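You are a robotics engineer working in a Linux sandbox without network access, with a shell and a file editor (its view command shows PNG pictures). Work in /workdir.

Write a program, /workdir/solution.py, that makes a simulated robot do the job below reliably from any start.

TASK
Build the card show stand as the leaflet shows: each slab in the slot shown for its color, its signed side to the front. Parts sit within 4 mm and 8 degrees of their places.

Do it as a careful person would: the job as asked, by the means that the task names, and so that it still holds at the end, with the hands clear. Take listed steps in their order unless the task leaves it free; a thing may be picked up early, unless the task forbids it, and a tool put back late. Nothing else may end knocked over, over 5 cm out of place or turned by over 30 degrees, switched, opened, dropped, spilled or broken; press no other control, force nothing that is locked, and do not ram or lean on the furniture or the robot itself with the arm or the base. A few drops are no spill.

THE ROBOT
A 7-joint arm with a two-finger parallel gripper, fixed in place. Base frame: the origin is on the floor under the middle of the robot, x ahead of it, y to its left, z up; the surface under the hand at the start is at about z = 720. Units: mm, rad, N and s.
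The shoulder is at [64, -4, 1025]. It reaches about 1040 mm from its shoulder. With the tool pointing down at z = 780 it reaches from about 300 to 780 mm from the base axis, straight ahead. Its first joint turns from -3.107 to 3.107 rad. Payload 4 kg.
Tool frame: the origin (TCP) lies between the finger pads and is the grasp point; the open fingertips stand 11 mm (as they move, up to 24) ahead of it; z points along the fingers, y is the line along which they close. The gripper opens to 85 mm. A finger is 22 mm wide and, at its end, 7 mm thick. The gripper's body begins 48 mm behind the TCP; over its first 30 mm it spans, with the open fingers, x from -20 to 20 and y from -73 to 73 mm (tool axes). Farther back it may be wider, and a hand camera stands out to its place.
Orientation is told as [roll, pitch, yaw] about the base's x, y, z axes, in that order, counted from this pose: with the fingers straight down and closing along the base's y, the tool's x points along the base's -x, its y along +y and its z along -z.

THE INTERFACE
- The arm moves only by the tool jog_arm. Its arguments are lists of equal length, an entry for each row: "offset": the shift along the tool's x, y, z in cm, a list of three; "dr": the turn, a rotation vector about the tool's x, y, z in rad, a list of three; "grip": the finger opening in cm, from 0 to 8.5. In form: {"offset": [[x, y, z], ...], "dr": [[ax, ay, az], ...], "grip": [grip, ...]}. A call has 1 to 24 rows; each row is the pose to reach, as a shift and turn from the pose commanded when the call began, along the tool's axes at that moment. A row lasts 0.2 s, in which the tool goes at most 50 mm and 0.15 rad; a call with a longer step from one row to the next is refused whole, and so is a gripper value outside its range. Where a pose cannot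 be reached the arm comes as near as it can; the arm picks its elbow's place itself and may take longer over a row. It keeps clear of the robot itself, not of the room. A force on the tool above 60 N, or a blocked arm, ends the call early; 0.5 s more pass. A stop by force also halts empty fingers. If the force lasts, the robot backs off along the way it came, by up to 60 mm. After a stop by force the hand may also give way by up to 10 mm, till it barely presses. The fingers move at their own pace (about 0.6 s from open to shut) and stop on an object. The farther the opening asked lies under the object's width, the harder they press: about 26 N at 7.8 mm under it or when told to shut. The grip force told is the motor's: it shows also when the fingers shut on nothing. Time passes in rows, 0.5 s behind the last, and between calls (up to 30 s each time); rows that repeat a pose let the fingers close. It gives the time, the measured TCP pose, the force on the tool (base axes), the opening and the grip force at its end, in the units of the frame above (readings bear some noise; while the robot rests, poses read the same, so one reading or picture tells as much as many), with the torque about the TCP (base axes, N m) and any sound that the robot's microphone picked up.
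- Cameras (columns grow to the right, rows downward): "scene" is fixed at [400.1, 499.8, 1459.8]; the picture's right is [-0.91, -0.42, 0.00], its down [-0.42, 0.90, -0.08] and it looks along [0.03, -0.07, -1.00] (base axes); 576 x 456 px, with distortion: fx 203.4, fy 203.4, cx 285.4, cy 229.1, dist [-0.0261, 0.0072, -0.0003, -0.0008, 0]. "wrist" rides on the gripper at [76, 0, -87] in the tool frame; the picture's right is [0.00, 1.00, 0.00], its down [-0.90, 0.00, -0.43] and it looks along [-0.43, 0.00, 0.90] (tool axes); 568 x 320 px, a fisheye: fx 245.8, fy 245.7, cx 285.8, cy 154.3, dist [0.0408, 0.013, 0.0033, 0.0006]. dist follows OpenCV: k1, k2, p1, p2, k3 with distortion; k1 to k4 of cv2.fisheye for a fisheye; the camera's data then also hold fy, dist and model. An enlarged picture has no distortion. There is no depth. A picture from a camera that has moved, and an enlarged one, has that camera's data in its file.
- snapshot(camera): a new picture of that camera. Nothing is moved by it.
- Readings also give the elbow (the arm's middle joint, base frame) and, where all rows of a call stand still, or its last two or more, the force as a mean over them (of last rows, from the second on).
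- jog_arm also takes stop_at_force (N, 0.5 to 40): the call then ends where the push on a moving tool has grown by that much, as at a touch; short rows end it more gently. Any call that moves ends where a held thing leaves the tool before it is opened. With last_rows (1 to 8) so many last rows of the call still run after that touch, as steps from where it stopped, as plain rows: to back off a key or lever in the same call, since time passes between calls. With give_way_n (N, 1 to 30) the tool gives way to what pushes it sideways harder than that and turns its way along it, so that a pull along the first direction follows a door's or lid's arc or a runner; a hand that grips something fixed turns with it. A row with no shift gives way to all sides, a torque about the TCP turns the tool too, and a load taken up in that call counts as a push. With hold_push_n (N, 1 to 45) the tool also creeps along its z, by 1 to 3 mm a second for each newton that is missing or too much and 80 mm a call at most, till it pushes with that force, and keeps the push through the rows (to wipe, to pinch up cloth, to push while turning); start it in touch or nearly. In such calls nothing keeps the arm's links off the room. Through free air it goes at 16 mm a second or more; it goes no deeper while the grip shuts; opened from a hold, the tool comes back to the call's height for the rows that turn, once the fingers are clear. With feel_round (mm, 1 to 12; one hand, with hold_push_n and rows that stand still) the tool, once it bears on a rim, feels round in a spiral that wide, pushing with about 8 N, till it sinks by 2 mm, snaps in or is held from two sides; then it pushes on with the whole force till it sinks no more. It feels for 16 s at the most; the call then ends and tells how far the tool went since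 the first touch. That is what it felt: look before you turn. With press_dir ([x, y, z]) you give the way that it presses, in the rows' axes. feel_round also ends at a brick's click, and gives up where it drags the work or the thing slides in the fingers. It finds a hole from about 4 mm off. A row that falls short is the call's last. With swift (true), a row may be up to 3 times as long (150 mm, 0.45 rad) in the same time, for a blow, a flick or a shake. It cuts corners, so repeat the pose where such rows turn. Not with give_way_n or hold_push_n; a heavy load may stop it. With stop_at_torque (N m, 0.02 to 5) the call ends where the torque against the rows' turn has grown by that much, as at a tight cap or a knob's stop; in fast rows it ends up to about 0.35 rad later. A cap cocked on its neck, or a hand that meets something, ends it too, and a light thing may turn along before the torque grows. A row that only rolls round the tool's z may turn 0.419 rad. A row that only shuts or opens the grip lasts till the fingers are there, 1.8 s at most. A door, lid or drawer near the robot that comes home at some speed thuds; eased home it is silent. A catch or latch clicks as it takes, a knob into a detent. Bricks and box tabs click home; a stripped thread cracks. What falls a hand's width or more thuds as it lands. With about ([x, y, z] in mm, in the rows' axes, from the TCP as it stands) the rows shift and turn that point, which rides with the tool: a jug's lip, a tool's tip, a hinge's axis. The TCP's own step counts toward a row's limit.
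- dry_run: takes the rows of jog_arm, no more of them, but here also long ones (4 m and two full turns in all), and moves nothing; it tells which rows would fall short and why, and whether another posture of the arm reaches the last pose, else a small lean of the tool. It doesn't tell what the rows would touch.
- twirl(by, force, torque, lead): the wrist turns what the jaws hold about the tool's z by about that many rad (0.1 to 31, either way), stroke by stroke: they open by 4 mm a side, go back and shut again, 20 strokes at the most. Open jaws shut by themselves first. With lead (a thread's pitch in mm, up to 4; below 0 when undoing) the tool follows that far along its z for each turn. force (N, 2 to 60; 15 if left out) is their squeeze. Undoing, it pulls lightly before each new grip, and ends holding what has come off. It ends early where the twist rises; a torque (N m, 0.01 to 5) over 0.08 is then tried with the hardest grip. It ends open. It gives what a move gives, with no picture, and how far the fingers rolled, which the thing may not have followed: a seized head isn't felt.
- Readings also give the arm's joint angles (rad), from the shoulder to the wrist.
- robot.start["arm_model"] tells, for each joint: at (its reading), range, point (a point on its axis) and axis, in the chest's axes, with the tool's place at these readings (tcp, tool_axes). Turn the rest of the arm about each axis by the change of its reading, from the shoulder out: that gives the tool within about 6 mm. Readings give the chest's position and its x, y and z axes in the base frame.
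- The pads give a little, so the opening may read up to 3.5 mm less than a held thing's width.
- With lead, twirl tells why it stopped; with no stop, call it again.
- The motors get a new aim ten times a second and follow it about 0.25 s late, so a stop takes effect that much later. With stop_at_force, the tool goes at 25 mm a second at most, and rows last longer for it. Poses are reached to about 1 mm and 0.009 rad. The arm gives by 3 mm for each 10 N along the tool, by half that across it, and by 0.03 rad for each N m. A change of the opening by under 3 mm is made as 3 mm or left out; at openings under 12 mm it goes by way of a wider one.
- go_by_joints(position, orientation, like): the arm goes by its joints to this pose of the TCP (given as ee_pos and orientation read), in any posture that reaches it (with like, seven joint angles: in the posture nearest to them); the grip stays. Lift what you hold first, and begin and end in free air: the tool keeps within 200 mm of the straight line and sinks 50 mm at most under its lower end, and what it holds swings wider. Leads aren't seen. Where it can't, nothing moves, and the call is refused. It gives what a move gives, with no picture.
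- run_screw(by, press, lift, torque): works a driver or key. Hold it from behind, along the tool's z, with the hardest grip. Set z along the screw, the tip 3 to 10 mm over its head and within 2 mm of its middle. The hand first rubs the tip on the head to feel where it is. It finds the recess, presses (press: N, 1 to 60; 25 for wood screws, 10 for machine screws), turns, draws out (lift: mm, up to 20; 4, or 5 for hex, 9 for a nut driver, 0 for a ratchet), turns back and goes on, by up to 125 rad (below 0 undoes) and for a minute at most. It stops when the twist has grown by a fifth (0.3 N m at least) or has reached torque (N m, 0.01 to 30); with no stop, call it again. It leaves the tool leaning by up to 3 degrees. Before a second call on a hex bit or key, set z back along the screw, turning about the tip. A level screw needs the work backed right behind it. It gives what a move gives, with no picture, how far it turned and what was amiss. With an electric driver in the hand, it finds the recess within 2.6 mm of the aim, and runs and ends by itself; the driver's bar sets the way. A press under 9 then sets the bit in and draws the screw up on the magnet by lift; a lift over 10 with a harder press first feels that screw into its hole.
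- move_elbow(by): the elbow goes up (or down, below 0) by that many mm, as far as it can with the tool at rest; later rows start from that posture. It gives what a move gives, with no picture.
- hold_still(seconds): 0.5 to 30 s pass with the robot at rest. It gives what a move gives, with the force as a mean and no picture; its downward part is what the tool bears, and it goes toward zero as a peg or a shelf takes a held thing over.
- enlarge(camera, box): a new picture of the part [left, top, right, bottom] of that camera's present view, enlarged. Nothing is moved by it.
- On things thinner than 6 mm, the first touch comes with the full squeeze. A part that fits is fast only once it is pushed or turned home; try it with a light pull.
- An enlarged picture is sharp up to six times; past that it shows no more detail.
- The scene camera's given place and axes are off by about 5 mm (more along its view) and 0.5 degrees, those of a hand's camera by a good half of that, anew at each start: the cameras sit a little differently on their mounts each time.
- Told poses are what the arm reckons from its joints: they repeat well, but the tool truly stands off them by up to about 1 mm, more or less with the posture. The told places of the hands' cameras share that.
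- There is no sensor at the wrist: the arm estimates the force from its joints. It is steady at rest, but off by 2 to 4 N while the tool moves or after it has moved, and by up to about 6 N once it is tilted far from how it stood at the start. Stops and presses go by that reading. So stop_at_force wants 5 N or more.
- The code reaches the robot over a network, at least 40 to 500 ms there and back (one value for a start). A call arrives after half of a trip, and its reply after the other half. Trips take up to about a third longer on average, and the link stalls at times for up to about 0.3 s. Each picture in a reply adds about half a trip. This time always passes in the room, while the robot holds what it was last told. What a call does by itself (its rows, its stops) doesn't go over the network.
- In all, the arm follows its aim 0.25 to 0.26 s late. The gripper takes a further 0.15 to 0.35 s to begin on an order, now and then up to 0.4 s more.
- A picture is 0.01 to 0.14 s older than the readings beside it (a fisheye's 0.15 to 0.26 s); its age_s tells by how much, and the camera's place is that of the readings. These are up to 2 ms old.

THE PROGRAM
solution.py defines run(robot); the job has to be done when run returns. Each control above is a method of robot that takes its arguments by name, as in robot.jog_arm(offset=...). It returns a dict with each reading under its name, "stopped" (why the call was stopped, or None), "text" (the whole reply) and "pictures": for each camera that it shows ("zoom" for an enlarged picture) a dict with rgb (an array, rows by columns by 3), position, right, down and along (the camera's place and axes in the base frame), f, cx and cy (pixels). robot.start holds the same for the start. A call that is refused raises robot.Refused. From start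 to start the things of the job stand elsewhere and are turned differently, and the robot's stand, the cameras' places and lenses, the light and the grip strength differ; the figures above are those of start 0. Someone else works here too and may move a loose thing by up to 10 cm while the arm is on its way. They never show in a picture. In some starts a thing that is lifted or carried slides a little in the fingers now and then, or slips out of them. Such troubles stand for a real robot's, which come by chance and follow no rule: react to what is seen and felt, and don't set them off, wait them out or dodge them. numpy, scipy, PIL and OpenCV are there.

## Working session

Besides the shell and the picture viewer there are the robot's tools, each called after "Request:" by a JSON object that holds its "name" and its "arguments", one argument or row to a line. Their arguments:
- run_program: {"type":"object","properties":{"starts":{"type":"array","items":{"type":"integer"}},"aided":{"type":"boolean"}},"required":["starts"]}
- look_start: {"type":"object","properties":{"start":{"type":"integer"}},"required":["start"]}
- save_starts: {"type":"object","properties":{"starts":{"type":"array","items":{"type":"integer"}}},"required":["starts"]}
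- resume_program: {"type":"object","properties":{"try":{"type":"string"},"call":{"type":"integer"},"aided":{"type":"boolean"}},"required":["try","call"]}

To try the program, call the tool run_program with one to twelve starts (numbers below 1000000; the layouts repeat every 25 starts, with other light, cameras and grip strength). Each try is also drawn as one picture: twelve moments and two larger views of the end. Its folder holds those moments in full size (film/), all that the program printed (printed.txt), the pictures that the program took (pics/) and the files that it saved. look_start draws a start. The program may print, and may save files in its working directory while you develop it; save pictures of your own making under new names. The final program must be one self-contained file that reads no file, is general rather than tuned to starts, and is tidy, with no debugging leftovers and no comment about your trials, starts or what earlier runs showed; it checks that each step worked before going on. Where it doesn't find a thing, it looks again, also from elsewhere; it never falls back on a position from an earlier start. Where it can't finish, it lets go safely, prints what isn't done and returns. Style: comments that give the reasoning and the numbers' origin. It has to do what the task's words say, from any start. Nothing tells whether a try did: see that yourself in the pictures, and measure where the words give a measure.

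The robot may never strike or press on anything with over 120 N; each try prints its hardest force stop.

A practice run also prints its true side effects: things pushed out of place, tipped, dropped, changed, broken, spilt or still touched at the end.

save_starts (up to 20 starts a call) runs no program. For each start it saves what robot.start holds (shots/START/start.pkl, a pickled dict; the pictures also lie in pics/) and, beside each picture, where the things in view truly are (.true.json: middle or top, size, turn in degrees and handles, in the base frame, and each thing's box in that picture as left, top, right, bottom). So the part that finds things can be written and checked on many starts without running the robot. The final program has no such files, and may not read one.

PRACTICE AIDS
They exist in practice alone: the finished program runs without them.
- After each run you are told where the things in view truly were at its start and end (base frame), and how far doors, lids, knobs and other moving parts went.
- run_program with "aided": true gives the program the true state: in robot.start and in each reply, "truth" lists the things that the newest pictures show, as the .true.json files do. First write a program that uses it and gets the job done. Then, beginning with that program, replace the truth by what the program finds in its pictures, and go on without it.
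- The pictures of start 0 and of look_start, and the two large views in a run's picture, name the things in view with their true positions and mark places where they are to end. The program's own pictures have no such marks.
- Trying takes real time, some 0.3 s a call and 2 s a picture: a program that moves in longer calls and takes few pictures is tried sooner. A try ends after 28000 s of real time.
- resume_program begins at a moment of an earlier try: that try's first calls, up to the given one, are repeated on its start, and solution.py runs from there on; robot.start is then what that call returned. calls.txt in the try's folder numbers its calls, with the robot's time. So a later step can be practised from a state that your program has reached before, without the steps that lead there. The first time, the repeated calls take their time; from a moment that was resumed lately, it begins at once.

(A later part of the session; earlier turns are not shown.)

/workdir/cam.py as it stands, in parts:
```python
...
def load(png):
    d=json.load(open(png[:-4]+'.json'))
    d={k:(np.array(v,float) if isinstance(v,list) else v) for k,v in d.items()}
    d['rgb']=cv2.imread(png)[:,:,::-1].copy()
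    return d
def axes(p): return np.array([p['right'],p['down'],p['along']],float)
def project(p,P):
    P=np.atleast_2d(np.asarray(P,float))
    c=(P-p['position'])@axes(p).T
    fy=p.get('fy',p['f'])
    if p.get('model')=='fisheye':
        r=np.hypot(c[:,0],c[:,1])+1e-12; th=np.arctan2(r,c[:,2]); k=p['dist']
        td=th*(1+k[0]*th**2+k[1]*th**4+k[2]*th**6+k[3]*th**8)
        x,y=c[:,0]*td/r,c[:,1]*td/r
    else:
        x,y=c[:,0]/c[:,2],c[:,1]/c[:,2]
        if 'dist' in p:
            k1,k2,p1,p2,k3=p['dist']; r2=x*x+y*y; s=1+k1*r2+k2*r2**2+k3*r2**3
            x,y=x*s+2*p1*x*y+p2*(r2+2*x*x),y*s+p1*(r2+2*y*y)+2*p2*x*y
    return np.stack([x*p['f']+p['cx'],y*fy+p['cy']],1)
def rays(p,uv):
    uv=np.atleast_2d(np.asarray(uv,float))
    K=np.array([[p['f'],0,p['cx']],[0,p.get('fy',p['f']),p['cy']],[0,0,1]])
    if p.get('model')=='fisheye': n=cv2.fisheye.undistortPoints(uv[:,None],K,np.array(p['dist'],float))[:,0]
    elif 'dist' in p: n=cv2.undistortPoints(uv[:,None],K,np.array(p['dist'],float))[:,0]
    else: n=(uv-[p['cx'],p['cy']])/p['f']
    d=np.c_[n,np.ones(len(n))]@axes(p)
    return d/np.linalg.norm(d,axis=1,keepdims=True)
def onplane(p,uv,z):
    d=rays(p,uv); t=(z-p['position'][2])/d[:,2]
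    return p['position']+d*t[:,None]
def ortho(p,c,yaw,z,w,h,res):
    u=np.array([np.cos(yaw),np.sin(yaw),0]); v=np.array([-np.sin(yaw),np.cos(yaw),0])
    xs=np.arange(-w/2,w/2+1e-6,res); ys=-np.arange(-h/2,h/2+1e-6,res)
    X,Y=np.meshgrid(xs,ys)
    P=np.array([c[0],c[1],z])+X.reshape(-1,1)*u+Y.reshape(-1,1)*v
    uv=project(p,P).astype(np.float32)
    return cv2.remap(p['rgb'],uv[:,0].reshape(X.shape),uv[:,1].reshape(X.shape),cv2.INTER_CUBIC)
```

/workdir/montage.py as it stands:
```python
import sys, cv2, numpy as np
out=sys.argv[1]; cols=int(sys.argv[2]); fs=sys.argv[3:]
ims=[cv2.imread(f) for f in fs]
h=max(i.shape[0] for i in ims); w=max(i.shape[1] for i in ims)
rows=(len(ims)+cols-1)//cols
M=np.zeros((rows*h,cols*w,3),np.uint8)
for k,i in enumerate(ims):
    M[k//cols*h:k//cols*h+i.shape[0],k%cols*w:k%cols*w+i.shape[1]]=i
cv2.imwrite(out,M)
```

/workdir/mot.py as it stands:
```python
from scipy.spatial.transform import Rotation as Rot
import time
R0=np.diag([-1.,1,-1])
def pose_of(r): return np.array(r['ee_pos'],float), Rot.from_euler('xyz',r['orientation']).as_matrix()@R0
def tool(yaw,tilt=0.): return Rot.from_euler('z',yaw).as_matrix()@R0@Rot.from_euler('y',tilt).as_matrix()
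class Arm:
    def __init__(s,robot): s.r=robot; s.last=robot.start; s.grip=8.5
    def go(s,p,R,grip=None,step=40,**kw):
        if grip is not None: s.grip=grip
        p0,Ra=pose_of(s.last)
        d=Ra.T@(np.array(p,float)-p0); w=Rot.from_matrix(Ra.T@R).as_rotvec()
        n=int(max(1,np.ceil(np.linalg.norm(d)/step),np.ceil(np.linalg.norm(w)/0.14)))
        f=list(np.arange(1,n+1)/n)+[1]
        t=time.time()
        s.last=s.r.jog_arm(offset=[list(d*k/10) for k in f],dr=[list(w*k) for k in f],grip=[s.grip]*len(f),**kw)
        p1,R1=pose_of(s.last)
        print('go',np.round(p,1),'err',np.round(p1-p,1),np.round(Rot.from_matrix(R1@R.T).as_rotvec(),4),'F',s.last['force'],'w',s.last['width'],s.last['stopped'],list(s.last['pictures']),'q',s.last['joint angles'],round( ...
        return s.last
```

View /workdir/pics/m.png

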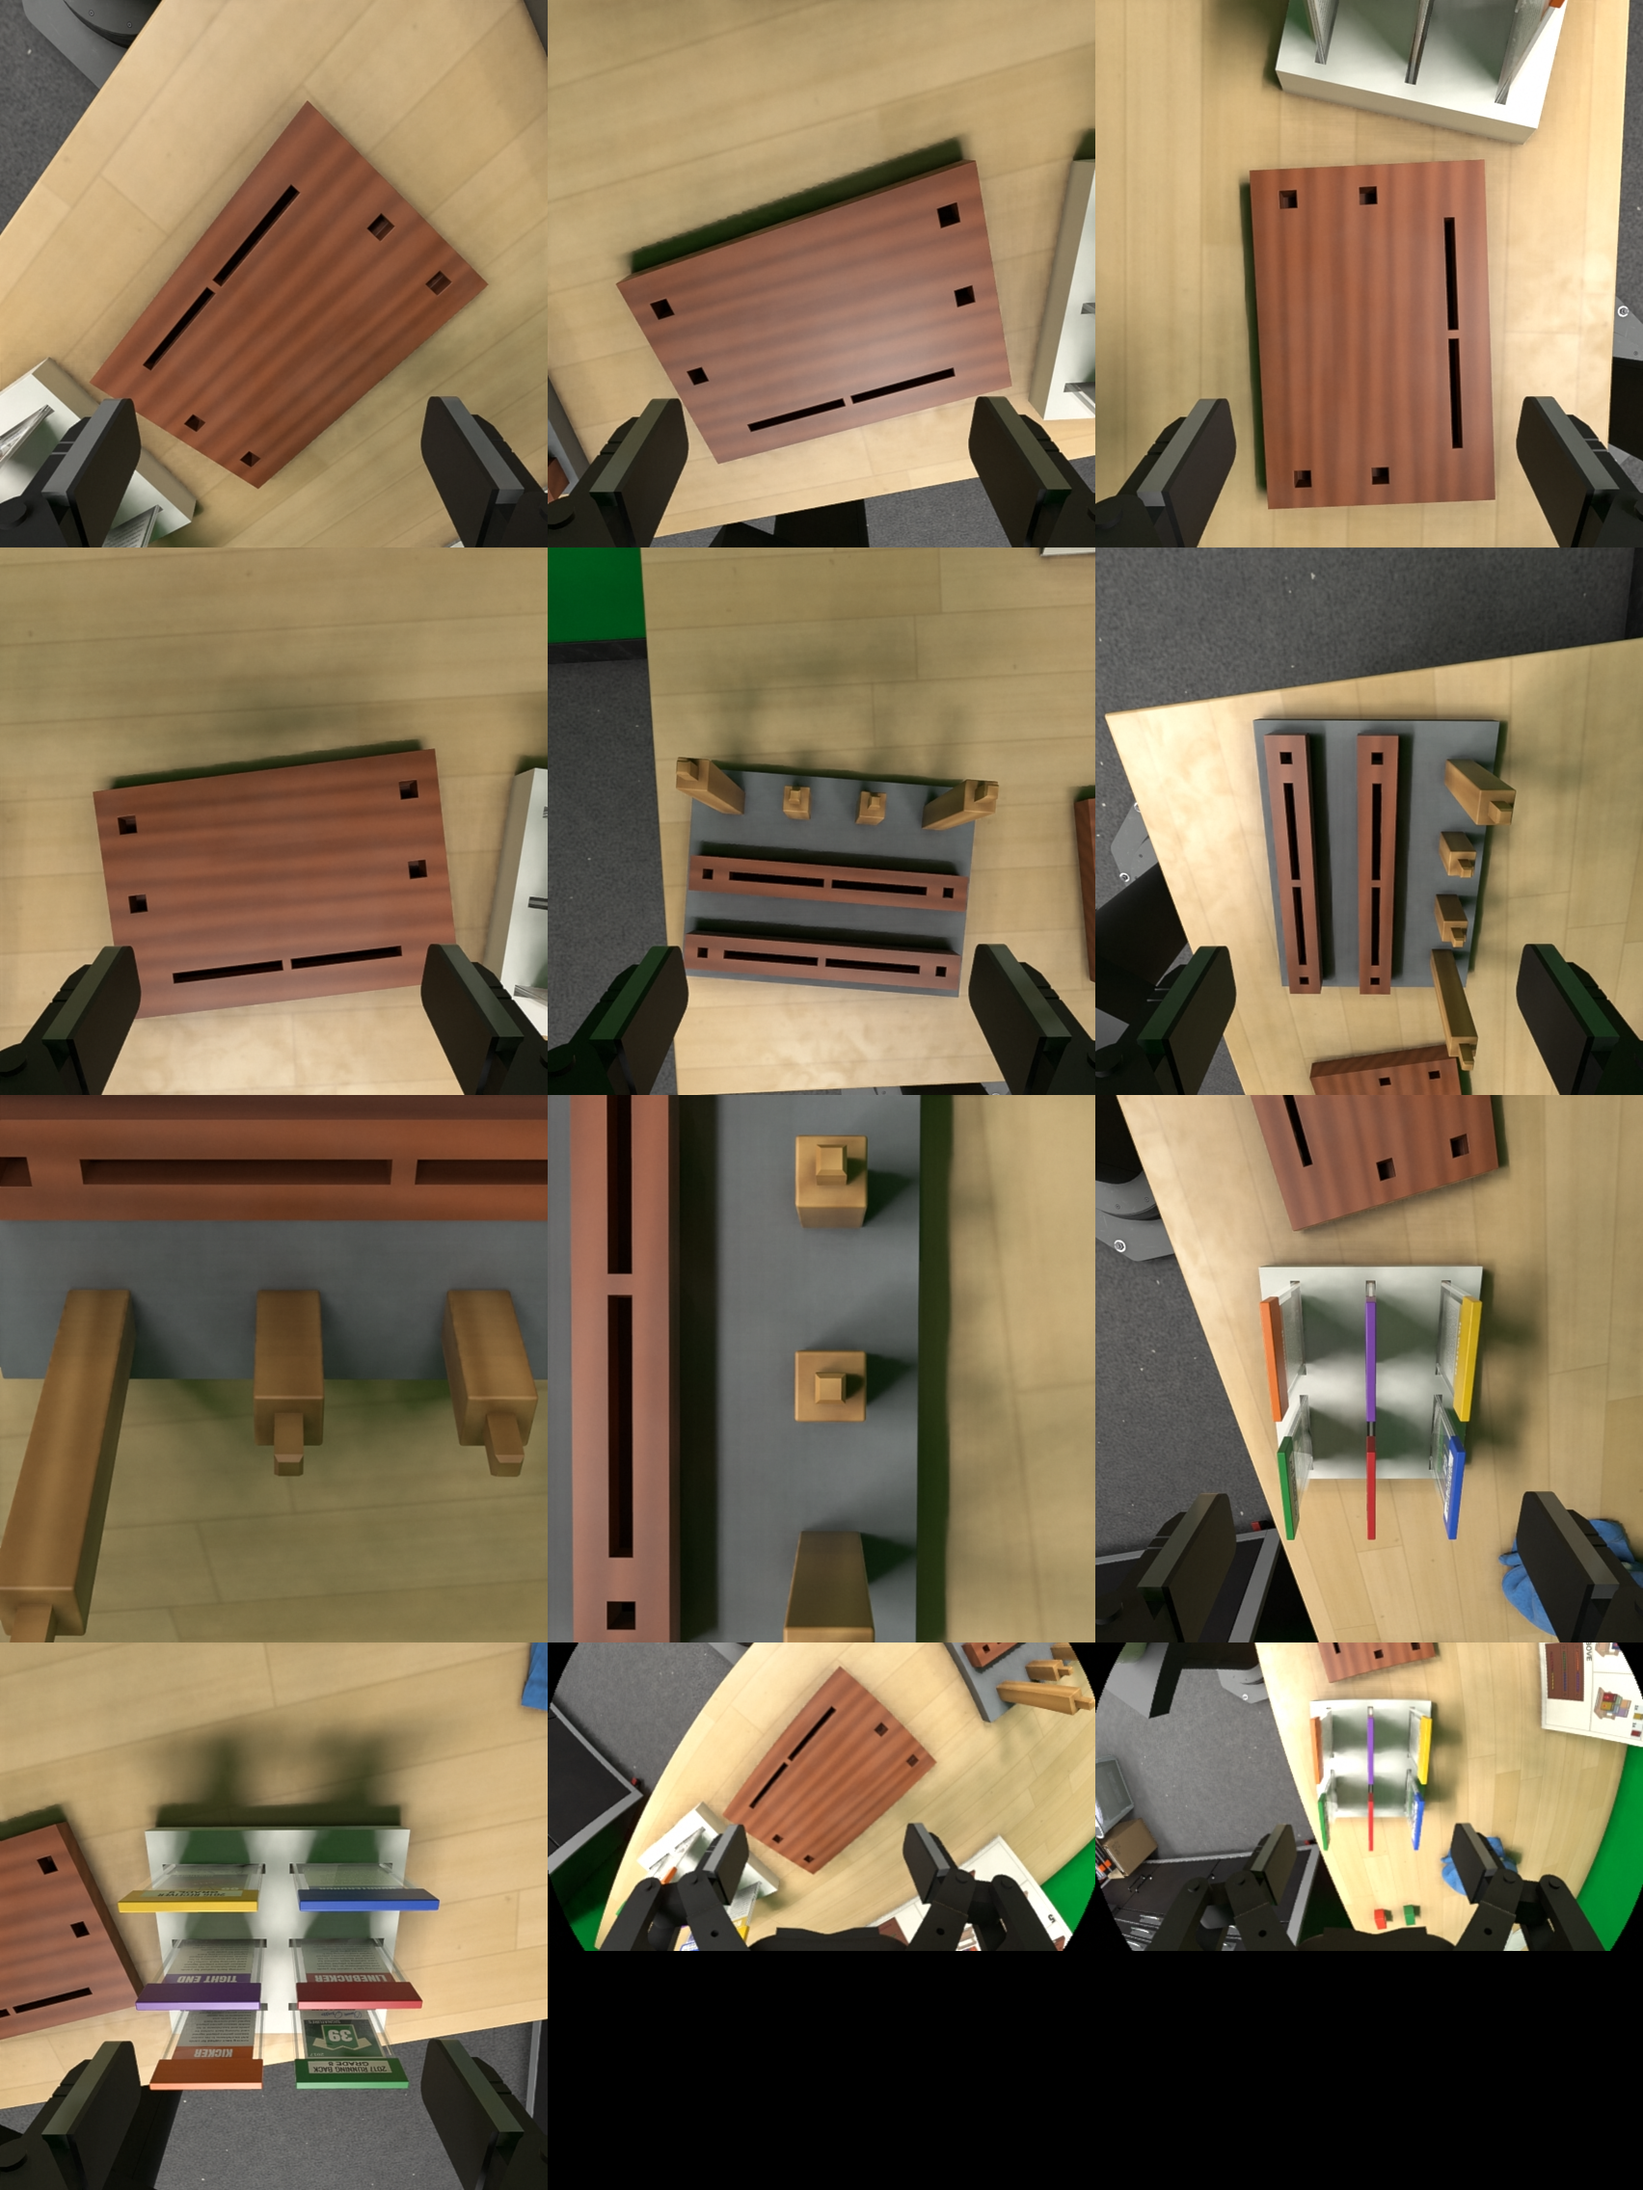

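```bash
cd /workdir; cat > meas.py <<'E'
from cam import *
import pickle
L=pickle.load(open('runs/006_start0/log.pkl','rb'))
Z=[r['pictures']['zoom'] for r in L if 'zoom' in r['pictures']]
print(L[0].keys()); print(L[1].keys()); print(L[0]['text'])
def blobs(o,res,th):
    g=o[:,:,0].astype(np.float32)
    n,lab,st,ce=cv2.connectedComponentsWithStats((g<th).astype(np.uint8))
    for i in range(1,n):
        if 40<st[i,4]*res*res<1000:
            ys,xs=np.nonzero(lab==i)
            (cx,cy),(w,h),a=cv2.minAreaRect(np.c_[xs,ys].astype(np.float32))
            print('  c %.1f %.1f  size %.1f %.1f ang %.1f area %.0f'%((cx-(o.shape[1]-1)/2)*res,-(cy-(o.shape[0]-1)/2)*res,w*res,h*res,a,st[i,4]*res*res))
for k in [5,6]:
    o=ortho(Z[k],[441,252],np.radians(-41),744,280,200,0.2); print(k); blobs(o,0.2,90)
for k in [7,8]:
    o=ortho(Z[k],[139,478],np.radians(-52),762,260,34,0.2); print(k); blobs(o,0.2,75)
o=ortho(Z[10],[263,536],np.radians(-52),793,40,40,0.05)
cv2.imwrite('pics/a.png',o[:,:,::-1])
print([t for t in L[-1]['truth'] if 'leaf' in t['name']], [t for r in L for t in r['truth'] if 'leaf' in t['name']][:1])
E
python3 meas.py
```

```text
dict_keys(['stopped', 'text', 'taken', 'truth', 'pictures'])
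dict_keys(['stopped', 'text', '1.74 times; it has an f, cx and cy of its own', 'truth', 'pictures'])
taken
5
  c 103.0 55.8  size 12.4 12.4 ang 90.0 area 150
  c -102.4 55.0  size 12.4 12.8 ang 90.0 area 157
  c 103.4 -1.9  size 12.2 12.4 ang 90.0 area 139
  c -102.3 -2.9  size 12.6 12.6 ang 90.0 area 156
  c 44.8 -59.9  size 7.5 81.2 ang 89.7 area 592
  c -43.0 -60.4  size 7.5 81.2 ang 89.6 area 599
6
  c 103.2 59.5  size 13.0 13.2 ang 90.0 area 169
  c -102.0 58.3  size 13.0 13.2 ang 90.0 area 170
  c 103.5 1.6  size 12.4 12.6 ang 90.0 area 158
  c -101.9 0.6  size 13.0 12.8 ang 0.0 area 162
  c 44.9 -56.5  size 7.7 81.4 ang 89.8 area 619
  c -42.8 -57.0  size 7.8 81.2 ang 89.8 area 619
7
  c -101.1 2.0  size 8.4 8.2 ang 90.0 area 70
  c 104.4 1.7  size 8.4 8.6 ang 2.0 area 71
  c -122.4 -5.7  size 15.2 22.6 ang 0.0 area 276
  c -42.2 2.0  size 7.2 80.8 ang 90.0 area 567
  c 45.4 1.8  size 7.2 80.8 ang 90.0 area 567
8
  c -123.3 6.0  size 4.7 22.2 ang 2.6 area 78
  c -104.6 1.8  size 8.0 8.0 ang 90.0 area 67
  c 100.2 1.6  size 8.4 8.4 ang 90.0 area 71
  c -46.0 1.8  size 6.8 80.4 ang 90.0 area 540
  c 41.6 1.7  size 7.0 80.4 ang 90.0 area 551
[] [{'name': 'card show stand leaflet', 'centre': [761.0, 495.0, 853.0], 'size': [420.0, 193.0, 265.0], 'yaw': -45.0, 'tilt': 0, 'foot_top_z': [720.0, 985.0]}]
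```

```bash
cd /workdir; cat > cal0.py <<'E'
from cam import *
import pickle
from scipy.optimize import least_squares
from scipy.spatial.transform import Rotation as Rot
from scipy.ndimage import map_coordinates, gaussian_filter1d
L=pickle.load(open('runs/006_start0/log.pkl','rb'))
Z=[r['pictures']['zoom'] for r in L if 'zoom' in r['pictures']]
def corr(p,c,e=np.zeros(3)):
    q=dict(p); A=axes(p).T; U,_,V=np.linalg.svd(A); A=U@V
    q['position']=p['position']+A@c[:3]+e; A=A@Rot.from_rotvec(c[3:6]).as_matrix()
    q['right'],q['down'],q['along']=A.T; return q
def rect(cx,cy,w,h,z,step):
    c=np.array([[cx-w/2,cy-h/2,z],[cx+w/2,cy-h/2,z],[cx+w/2,cy+h/2,z],[cx-w/2,cy+h/2,z]])
    P=[];N=[]
    for i in range(4):
        a,b=c[i],c[(i+1)%4]; n=step[i%2]
        d=(b-a)/np.linalg.norm(b-a)
        for t in np.linspace(.2,.8,n) if n<6 else np.linspace(.05,.95,n): P.append(a+(b-a)*t);N.append([d[1],-d[0],0])
    return np.array(P),np.array(N)
def model(d):
    hx,hy,hs,sx,sy,sl,sw,W,H=d
    R=[rect(s*hx,y,hs,hs,0,(4,4)) for s in(-1,1) for y in (0,hy)]+[rect(s*sx,-sy,sl,sw,0,(14,3)) for s in(-1,1)]+[rect(0,0,W,H,0,(20,16))]
    return np.vstack([r[0] for r in R]),np.vstack([r[1] for r in R])
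def edges(p,P,N,rng):
    uv=project(p,P); T=np.cross(N,[0,0,1]); t=project(p,P+T)-uv; t/=np.linalg.norm(t,axis=1,keepdims=True); n=np.c_[t[:,1],-t[:,0]]
    n*=np.sign(((project(p,P+N)-uv)*n).sum(1))[:,None]
    s=np.arange(-rng-2,rng+2.01,.25); g=p['rgb'][:,:,0].astype(float)
    prof=np.mean([map_coordinates(g,[uv[:,1,None]+n[:,1,None]*s+k*t[:,1,None],uv[:,0,None]+n[:,0,None]*s+k*t[:,0,None]],order=1,cval=np.nan) for k in(-1,0,1)],0)
    G=np.nan_to_num(gaussian_filter1d(prof,2.5,axis=1,order=1)[:,8:-8]*4); s=s[8:-8]
    i=np.clip(G.argmax(1),1,len(s)-2); r=np.arange(len(i)); a,b,c=G[r,i-1],G[r,i],G[r,i+1]
    o=s[i]+np.clip(.5*(a-c)/(a-2*b+c-1e-9),-1,1)*.25
    return uv+n*o[:,None],n,(b>10)&(abs(o)<rng-.3)
V=Z[:7]
x=np.r_[np.zeros(6),441,252,744,np.radians(-41),103,58,13,44,58,82,8,250,170,np.zeros(21)]
def world(x):
    P,N=model(x[10:19]); R=Rot.from_euler('z',x[9]).as_matrix(); return P@R.T+x[6:9],N@R.T
for rng in [8,5,3,2,2]:
    P,N=world(x); E=[]
    for k,p in enumerate(V):
        q=corr(p,x[:6],x[19+3*k:22+3*k]); e,n,ok=edges(q,P,N,rng)
        outer=np.arange(len(P))>=len(P)-72
        ok&=~outer|(((q['position']-P)*N).sum(1)<0)
        E.append((e,n,ok))
    def res(x,parts=False):
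        P,_=world(x); r=[((project(corr(p,x[:6],x[19+3*k:22+3*k]),P)-e)*n).sum(1)[ok] for k,(p,(e,n,ok)) in enumerate(zip(V,E))]
        if parts: return r
        return np.r_[np.concatenate(r),x[19:]*1.0,x[:3]/3*.5,x[3:6]/.005*.5,(x[17:19]-[250,170])*3]
    x=least_squares(res,x,loss='soft_l1',f_scale=.3,x_scale='jac').x
    print(rng,[ (len(r),round(np.median(abs(r)),2)) for r in res(x,True)])
np.set_printoptions(precision=3,suppress=True)
print('cam',x[:3],np.degrees(x[3:6]),'base',x[6:9],np.degrees(x[9]),'dims',x[10:19]); print(x[19:].reshape(-1,3))
np.save('cal0.npy',x)
E
python3 cal0.py
```

```text
8 [(161, np.float64(0.11)), (168, np.float64(0.08)), (182, np.float64(0.07)), (185, np.float64(0.13)), (167, np.float64(0.08)), (188, np.float64(0.1)), (175, np.float64(0.1))]
5 [(184, np.float64(0.09)), (171, np.float64(0.06)), (182, np.float64(0.06)), (171, np.float64(0.08)), (179, np.float64(0.06)), (181, np.float64(0.06)), (175, np.float64(0.07))]
3 [(185, np.float64(0.09)), (171, np.float64(0.06)), (182, np.float64(0.06)), (169, np.float64(0.08)), (178, np.float64(0.07)), (181, np.float64(0.06)), (174, np.float64(0.06))]
2 [(185, np.float64(0.09)), (171, np.float64(0.06)), (182, np.float64(0.06)), (169, np.float64(0.08)), (178, np.float64(0.07)), (181, np.float64(0.06)), (174, np.float64(0.06))]
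2 [(185, np.float64(0.09)), (171, np.float64(0.06)), (182, np.float64(0.06)), (169, np.float64(0.08)), (178, np.float64(0.07)), (181, np.float64(0.06)), (174, np.float64(0.06))]
cam [-0.788  1.943 -0.986] [ 0.047 -0.161  0.236] base [439.931 252.423 744.047] -40.965903798440564 dims [103.081  57.966  12.692  43.991  58.096  81.493   7.476 250.023 169.959]
[[-0.075 -0.048 -0.12 ]
 [ 0.156  0.022  0.298]
 [ 0.003 -0.067  0.13 ]
 [-0.024  0.039 -0.028]
 [-0.053 -0.082 -0.177]
 [ 0.073  0.148 -0.165]
 [-0.063 -0.002  0.113]]
```

```bash
cd /workdir; cat > cal1.py <<'E'
exec(open('cal0.py').read().split('V=Z[:7]')[0])
x=np.load('cal0.npy'); Z=[corr(p,x[:6]) for p in Z]
np.set_printoptions(precision=3,suppress=True)
# rails
def model(d):
    hx,hs,sx,sl,sw,W,H=d
    R=[rect(s*hx,0,hs,hs,0,(4,4)) for s in(-1,1)]+[rect(s*sx,0,sl,sw,0,(14,3)) for s in(-1,1)]+[rect(0,0,W,H,0,(20,5))]
    return np.vstack([r[0] for r in R]),np.vstack([r[1] for r in R])
V=Z[7:11]
x=np.r_[193,520,762,np.radians(-52),103,8.7,44,81.5,7.5,238,30]
def world(x):
    P,N=model(x[4:]); R=Rot.from_euler('z',x[3]).as_matrix(); return P@R.T+x[:3],N@R.T
for rng in [6,5,3,2,2]:
    P,N=world(x); E=[]
    for q in V:
        outer=np.arange(len(P))>=len(P)-50
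        e,n,ok=edges(q,P,np.where(outer[:,None],-N,N),rng)
        ok&=~outer|(((q['position']-P)*N).sum(1)<0)
        E.append((e,n,ok))
    def res(x,parts=False):
        P,_=world(x); r=[((project(p,P)-e)*n).sum(1)[ok] for k,(p,(e,n,ok)) in enumerate(zip(V,E))]
        return r if parts else np.concatenate(r)
    x=least_squares(res,x,loss='soft_l1',f_scale=.3,x_scale='jac').x
print([ (len(r),round(np.median(abs(r)),2)) for r in res(x,True)],x)
def crop(p,box,s):
    im=p['rgb'][box[1]:box[3],box[0]:box[2],::-1]; return cv2.resize(im,None,fx=s,fy=s,interpolation=cv2.INTER_CUBIC)
a=crop(Z[9],[240,280,360,410],5); b=crop(Z[10],[240,240,360,370],5)
cv2.imwrite('pics/a.png',np.hstack([a,b]))
def tri(pa,ua,pb,ub):
    A=np.zeros((3,3));B=np.zeros(3)
    for p,u in((pa,ua),(pb,ub)):
        d=rays(p,[u])[0]; M=np.eye(3)-np.outer(d,d); A+=M; B+=M@p['position']
    return np.linalg.solve(A,B)
import pickle; pickle.dump(Z,open('Z0.pkl','wb'))
E
python3 cal1.py
```

```text
[(100, np.float64(0.23)), (100, np.float64(0.18)), (60, np.float64(0.16)), (71, np.float64(0.06))] [  192.323   519.833   761.973    -0.912   103.128     8.814    44.06
    81.588     7.456 -5937.557    30.283]
```

View /workdir/pics/a.png

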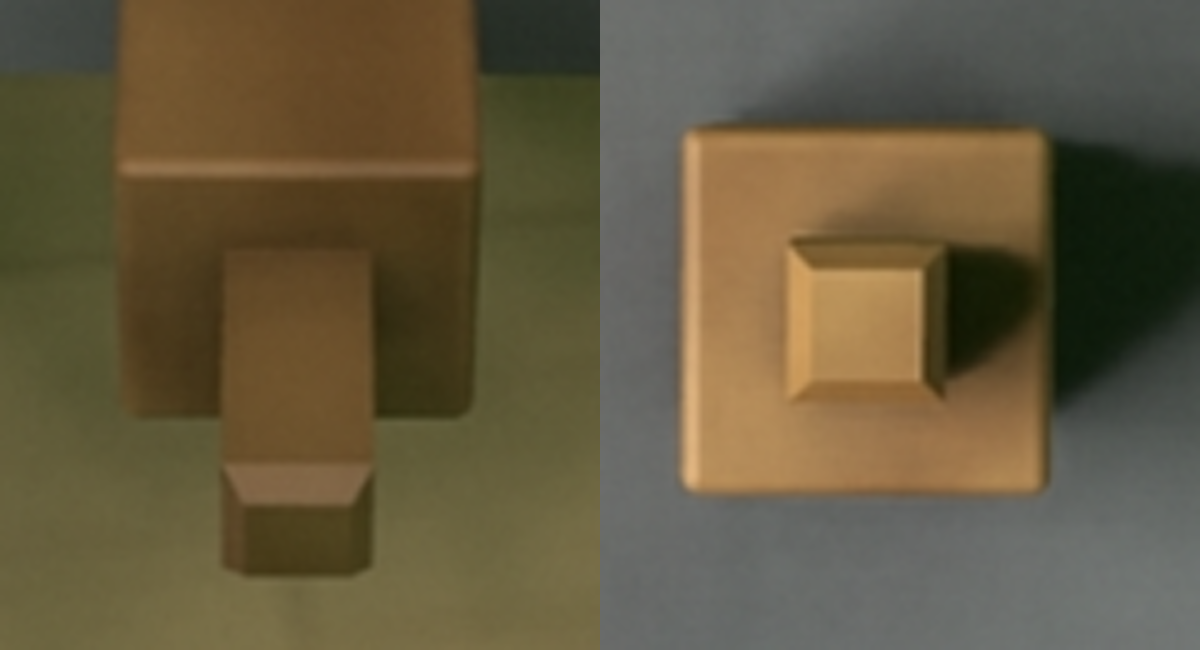

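```bash
cd /workdir; cat >> cal1.py <<'E'
A=lambda u,v:(240+(u+.5)/5-.5,280+(v+.5)/5-.5); B=lambda u,v:(240+(u-600+.5)/5-.5,240+(v+.5)/5-.5)
print('tip',tri(Z[9],A(298,540),Z[10],B(867,325)))
print('shoulder',tri(Z[9],A(298,292),Z[10],B(867,311)))
print('bottom edge', onplane(Z[9],[[298,202]],740), 'tip w',onplane(Z[10],[B(811,325),B(924,325),B(789,325),B(945,325)],808))
E
python3 cal1.py; python3 -c "
import cv2
a=cv2.imread('runs/006_start0/pics/066_zoom.png')[270:480,130:470]; b=cv2.imread('runs/003_start1/pics/007_zoom.png')[180:390,130:470]
cv2.imwrite('pics/a.png',cv2.resize(np.vstack([a,b]) if (np:=__import__('numpy')) else 0,None,fx=3,fy=3,interpolation=cv2.INTER_CUBIC))"
```

```text
[(100, np.float64(0.23)), (100, np.float64(0.18)), (60, np.float64(0.16)), (71, np.float64(0.06))] [  192.323   519.833   761.973    -0.912   103.128     8.814    44.06
    81.588     7.456 -5937.557    30.283]
tip [262.131 535.926 808.279]
shoulder [262.147 535.942 789.694]
bottom edge [[254.942 530.075 740.   ]] tip w [[259.958 534.096 808.   ]
 [264.478 537.627 808.   ]
 [259.078 533.408 808.   ]
 [265.318 538.283 808.   ]]
```

View /workdir/pics/a.png

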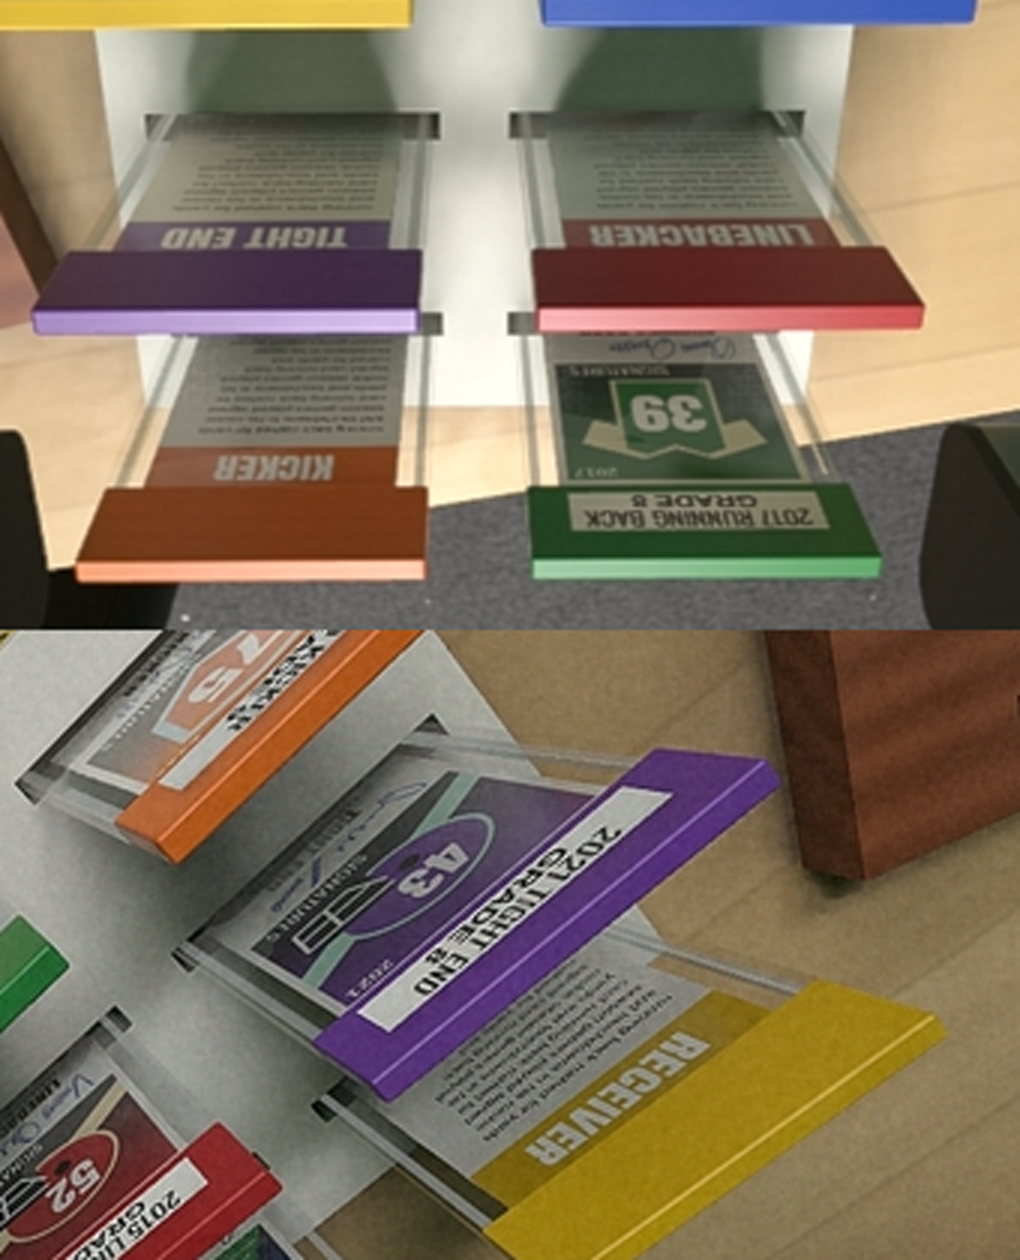

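```bash
cd /workdir; cat >> mot.py <<'E'
    def fine(s,p,R,n=3):
        for i in range(n): s.go(p,R)
    def hand(s,g):
        s.grip=g; s.last=s.r.jog_arm(offset=[[0,0,0]]*2,dr=[[0,0,0]]*2,grip=[g,g]); print('grip',g,s.last['width'],s.last['grasp_force'],s.last['force'],s.last['ee_pos'],s.last['time'])
E
(cat cam.py mot.py; cat <<'E'
import pickle
def run(robot):
    a=Arm(robot); log=[]
    def pic(box=[186,40,386,300]):
        a.last=robot.hold_still(seconds=0.5)
        r=robot.enlarge(camera='wrist',box=box); log.append((a.last,r))
    yf=-0.912; yb=np.radians(-40.966); B=np.array([439.93,252.42,744])
    u=np.array([np.cos(yf),np.sin(yf),0]); sp=np.array([262.14,535.93,0]); tp=sp+60*u
    R=tool(yf)
    a.go(tp+[0,0,1000],R,grip=4.5)
    a.fine(tp+[0,0,900],R,4); pic()
    a.fine(tp+[0,0,850],R,2); pic()
    a.hand(0); pic()
    a.go(tp+[0,0,880],R,step=10); a.go(tp+[0,0,940],R); pic()
    h=B+Rot.from_euler('z',yb).apply([103,58,0]); R=tool(yb)
    a.go(h+[0,0,190],R)
    a.fine(h+[0,0,110+15+5],R,3); pic()
    robot.enlarge(camera='scene',box=[270,120,380,230])
    a.go(h+[0,0,110-3],R,step=3,stop_at_force=8); print(a.last['text']); pic()
    a.go(h+[0,0,110-6],R,step=3,stop_at_force=15); print(a.last['text'])
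    a.hand(4); a.go(h+[0,0,250],R); pic()
    # slab
    s=np.array([522.2,39.3,0]); R=tool(np.radians(-56))
    a.go(s+[0,0,1000],R,grip=3); a.fine(s+[0,0,920],R,2); pic()
    a.fine(s+[0,0,868],R,2); pic(); a.hand(0); pic()
    a.go(s+[0,0,900],R,step=10); a.go(s+[0,0,1030],R); pic()
    h=B+Rot.from_euler('z',yb).apply([-44,-58,0]); R=tool(yb)
    a.go(h+[0,0,290],R); a.fine(h+[0,0,142+4],R,3); pic(); pic([246,60,326,180])
    robot.enlarge(camera='scene',box=[270,120,380,230])
    a.go(h+[0,0,142-25],R,step=3,stop_at_force=8); print(a.last['text']); pic()
    a.hand(1.0); a.hand(1.5); a.go(h+[0,0,250],R); pic()
    pickle.dump(log,open('log.pkl','wb'))
E
) > solution.py
```

```text
(no output)
```

Request:
{"name": "run_program", "arguments": {
  "starts": [0]
}}

```text
start 0: the program ran to its end; ended at 78 s after 66 calls; force stops 0; side effects: none; picture: runs/007_start0/film.png
truly, at the start (base frame, mm): display base middle [441.0, 252.0, 732.0], turned -41.0 degrees; short post middle [263.0, 536.0, 766.0], turned -52.0 degrees; short post middle [226.0, 583.0, 766.0], turned -52.0 degrees; slotted rail middle [139.0, 478.0, 751.0], turned -52.0 degrees; tall post middle [299.0, 488.0, 799.0], turned -52.0 degrees; tall post middle [189.0, 631.0, 799.0], turned -52.0 degrees; slotted rail middle [193.0, 520.0, 751.0], turned -52.0 degrees; autograph slab middle [635.0, -11.0, 794.0], turned -56.0 degrees; autograph slab middle [631.0, 111.0, 794.0], turned 124.0 degrees; autograph slab middle [581.0, -47.0, 794.0], turned 124.0 degrees; autograph slab middle [689.0, 25.0, 794.0], turned -56.0 degrees; autograph slab middle [523.0, 39.0, 794.0], turned -56.0 degrees; autograph slab middle [577.0, 75.0, 794.0], turned -56.0 degrees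; foam block middle [192.0, 519.0, 730.0], turned -52.0 degrees
truly, at the end (base frame, mm): display base middle [441.0, 252.0, 732.0], turned -41.0 degrees; short post middle [263.0, 536.0, 766.0], turned -52.0 degrees; short post middle [226.0, 583.0, 766.0], turned -52.0 degrees; slotted rail middle [139.0, 478.0, 751.0], turned -52.0 degrees; tall post middle [556.0, 229.0, 803.0], turned -41.0 degrees; tall post middle [189.0, 631.0, 799.0], turned -52.0 degrees; slotted rail middle [193.0, 520.0, 751.0], turned -52.0 degrees; autograph slab middle [635.0, -11.0, 794.0], turned -56.0 degrees; autograph slab middle [631.0, 111.0, 794.0], turned 124.0 degrees; autograph slab middle [581.0, -47.0, 794.0], turned 124.0 degrees; autograph slab middle [689.0, 25.0, 794.0], turned -56.0 degrees; autograph slab middle [368.0, 238.0, 797.0], turned -41.0 degrees; autograph slab middle [577.0, 75.0, 794.0], turned -56.0 degrees; sorting block middle [606.0, 32.0, 734.0], turned -56.0 degrees; foam block middle [192.0, 519.0, 730.0], turned -52.0 degrees
.3 -0.7] [-0.0028  0.0005 -0.0016] F [-0.1, -0.4, 0.9] w 30.0 None [] q [0.138, 0.562, 0.08, 1.716, -0.052, 0.867, 2.128] 1.6 46.8
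go [522.2  39.3 868. ] err [1.  0.2 0.8] [-0.0025 -0.0017 -0.0016] F [0.7, -0.6, 0.6] w 30.0 None [] q [0.138, 0.56, 0.08, 1.712, -0.052, 0.871, 2.126] 1.1 47.9
grip 0 6.5 24.7 [0.7, -0.8, 0.4] [523.1, 39.4, 868.6] 51.1
go [522.2  39.3 900. ] err [-0.6 -0.2  0. ] [ 0.0014 -0.0075 -0.0016] F [0.7, 0.0, -0.3] w 6.5 None [] q [0.133, 0.508, 0.075, 1.684, -0.045, 0.944, 2.122] 3.2 54.3
go [ 522.2   39.3 1030. ] err [0.3 0.1 0.6] [ 0.0041  0.0028 -0.0016] F [0.1, -0.9, -0.8] w 6.5 None [] q [0.141, 0.386, 0.094, 1.424, -0.042, 1.335, 2.117] 2.5 56.0
go [ 368.7  237.5 1034. ] err [-0.9 -0.3 -0.4] [ 0.0012  0.0029 -0.    ] F [0.4, -2.6, -1.2] w 6.5 None [] q [0.539, 0.218, -0.138, 1.653, 0.028, 1.274, 1.744] 4.3 59.9
go [368.7 237.5 890. ] err [ 0.4 -0.8  0.5] [ 0.002   0.0023 -0.    ] F [0.5, -0.5, 0.2] w 6.5 None [] q [0.572, 0.393, -0.101, 1.929, 0.049, 0.824, 1.728] 2.8 61.6
go [368.7 237.5 890. ] err [ 0.4  0.4 -0.2] [-0.0078  0.0002 -0.001 ] F [0.5, -1.1, 0.1] w 6.5 None [] q [0.585, 0.398, -0.098, 1.925, 0.059, 0.826, 1.71] 1.5 62.7
go [368.7 237.5 890. ] err [0.6 0.4 0.1] [ 0.0046 -0.0053 -0.001 ] F [1.2, -1.0, 0.3] w 6.5 None [] q [0.576, 0.391, -0.101, 1.936, 0.052, 0.81, 1.721] 2.4 63.8
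go [368.7 237.5 861. ] err [ 0.   0.5 10.8] [-0.0015  0.0013 -0.002 ] F [0.0, -0.4, 0.7] w 6.5 stopped in row 9: the force on the tool changed by as much as was asked; the commanded pose now lies on the row's line, as far along as the tool got [] q [0.578, 0.428, -0.103, 1.951, 0.061, 0.766, 1.71] 4.5 69.8
time: 69.8
ee_pos: [368.7, 238.0, 871.8]
orientation: [-0.002, 0.0, -0.717]
force: [0.0, -0.4, 0.7]
torque: [0.21, 0.01, -0.17]
width: 6.5
grasp_force: 25.5
joint angles: [0.578, 0.428, -0.103, 1.951, 0.061, 0.766, 1.71]
elbow: [209.1, 90.0, 1408.0]
joints allow a turn about the tool's z of: [5.934, -2.443]
chest position: [-0.0, 0.0, 1024.9]
chest axes: [[1.0, 0.0, 0.0], [0.0, 1.0, 0.0], [0.0, 0.0, 1.0]]
stopped in row 9: the force on the tool changed by as much as was asked; the commanded pose now lies on the row's line, as far along as the tool got
grip 1.0 10.0 0.1 [-0.1, -0.2, -0.1] [368.6, 238.0, 871.8] 72.7
grip 1.5 14.8 0.2 [-0.1, -0.2, -0.1] [368.6, 238.0, 871.8] 74.2
go [368.7 237.5 994. ] err [-0.5 -1.2  0. ] [-0.0015  0.0013 -0.    ] F [0.3, 0.3, 0.9] w 14.8 None [] q [0.545, 0.251, -0.134, 1.745, 0.038, 1.148, 1.735] 1.8 75.9
```

```bash
cd /workdir; grep -E '^(go|grip)' runs/007_start0/printed.txt | head -24 | cut -c1-135; python3 montage.py pics/m.png 4 $(ls runs/007_start0/pics/*zoom.png | sed -n '1p;3p;4p;5p;6p;7p;9p;11p;13p;14p;15p;17p')
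```

```text
go [ 298.9  488.5 1000. ] err [-0.5 -0.5 -0.8] [ 0.0013  0.0048 -0.001 ] F [1.1, -0.7, 0.1] w 45.2 None [] q [1.127, 0.595, 0.03, 1.182
go [298.9 488.5 900. ] err [ 1.  -0.2  1. ] [-0.0036 -0.0003  0.001 ] F [1.0, -0.5, 0.7] w 45.2 None [] q [1.119, 0.679, 0.012, 1.36, -
go [298.9 488.5 900. ] err [0.2 0.9 0.4] [-0.0028  0.0004  0.001 ] F [1.4, -1.0, 0.0] w 45.2 None [] q [1.121, 0.681, 0.01, 1.36, -0.00
go [298.9 488.5 900. ] err [-0.1 -0.8 -0.6] [ 0.0003 -0.0086  0.001 ] F [1.3, -0.6, 1.2] w 45.2 None [] q [1.126, 0.674, 0.014, 1.375, 
go [298.9 488.5 900. ] err [-0.4  0.3  0.2] [0.0052 0.0015 0.001 ] F [1.5, -0.5, 0.4] w 45.2 None [] q [1.115, 0.675, 0.007, 1.37, -0.0
go [298.9 488.5 850. ] err [ 0.5  0.1 -0.8] [-0.0001  0.005  -0.001 ] F [0.7, -0.3, 0.3] w 45.2 None [] q [1.126, 0.74, 0.028, 1.426, -
go [298.9 488.5 850. ] err [ 0.3 -0.5  0.4] [-0.0005 -0.0042 -0.001 ] F [1.0, -1.0, 0.4] w 45.2 None [] q [1.134, 0.737, 0.033, 1.431, 
grip 0 20.0 25.6 [0.3, -0.2, 0.4] [298.7, 488.3, 850.4] 14.1
go [298.9 488.5 880. ] err [-0.3  0.2  0.4] [-0.0011 -0.0034 -0.001 ] F [0.3, 0.0, -0.2] w 20.0 None [] q [1.133, 0.7, 0.028, 1.395, -0
go [298.9 488.5 940. ] err [ 0.  -0.6 -0.1] [0.0027 0.0046 0.001 ] F [0.5, -0.1, 1.1] w 20.0 None [] q [1.117, 0.635, 0.014, 1.306, -0.
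go [555.7 228.7 934. ] err [ 0.2 -0.4  0.7] [-0.0002  0.0028 -0.004 ] F [1.6, -0.8, 0.0] w 20.0 None [] q [0.424, 0.649, -0.007, 1.299,
go [555.7 228.7 874. ] err [ 0.3  0.4 -0.2] [0.0013 0.0015 0.005 ] F [0.7, -0.1, -0.2] w 20.0 None [] q [0.435, 0.714, 0.009, 1.389, -0
go [555.7 228.7 874. ] err [-0.5  0.2 -0.2] [-0.0062 -0.0026 -0.004 ] F [1.6, -0.1, 0.5] w 20.0 None [] q [0.443, 0.712, 0.016, 1.393, 
go [555.7 228.7 874. ] err [ 0.7 -0.4 -0.3] [0.0013 0.0015 0.005 ] F [-0.2, -0.7, 0.1] w 20.0 None [] q [0.431, 0.714, 0.009, 1.389, -0
go [555.7 228.7 851. ] err [0.4 0.  3.4] [ 0.     0.    -0.006] F [-0.6, -1.0, 5.4] w 20.0 None [] q [0.435, 0.738, 0.007, 1.41, -0.005
go [555.7 228.7 848. ] err [0.4 0.2 6.3] [ 0.001  -0.0035  0.003 ] F [-2.2, -1.6, 15.0] w 20.0 None [] q [0.431, 0.737, 0.003, 1.415, -
grip 4 40.0 0.2 [0.2, -0.4, 0.7] [556.7, 229.3, 854.5] 36.1
go [555.7 228.7 994. ] err [-1.9 -0.4 -8.8] [ 0.0002 -0.0028  0.003 ] F [0.5, -1.0, -0.5] w 40.0 None [] q [0.419, 0.604, -0.021, 1.215
go [ 522.2   39.3 1000. ] err [-1.  -0.3  0.1] [ 0.0023 -0.0069 -0.0016] F [0.2, -0.7, 1.0] w 30.0 None [] q [0.131, 0.398, 0.075, 1.50
go [522.2  39.3 920. ] err [-0.5  0.4 -0.1] [-0.0033  0.0014 -0.0016] F [0.3, -0.7, 0.7] w 30.0 None [] q [0.15, 0.487, 0.096, 1.646, -
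go [522.2  39.3 920. ] err [ 0.7 -0.2  0. ] [ 0.0047  0.0056 -0.0016] F [-0.3, 0.5, 1.2] w 30.0 None [] q [0.14, 0.492, 0.093, 1.637, -
go [522.2  39.3 868. ] err [-0.4 -0.3 -0.7] [-0.0028  0.0005 -0.0016] F [-0.1, -0.4, 0.9] w 30.0 None [] q [0.138, 0.562, 0.08, 1.716, 
go [522.2  39.3 868. ] err [1.  0.2 0.8] [-0.0025 -0.0017 -0.0016] F [0.7, -0.6, 0.6] w 30.0 None [] q [0.138, 0.56, 0.08, 1.712, -0.05
grip 0 6.5 24.7 [0.7, -0.8, 0.4] [523.1, 39.4, 868.6] 51.1
```

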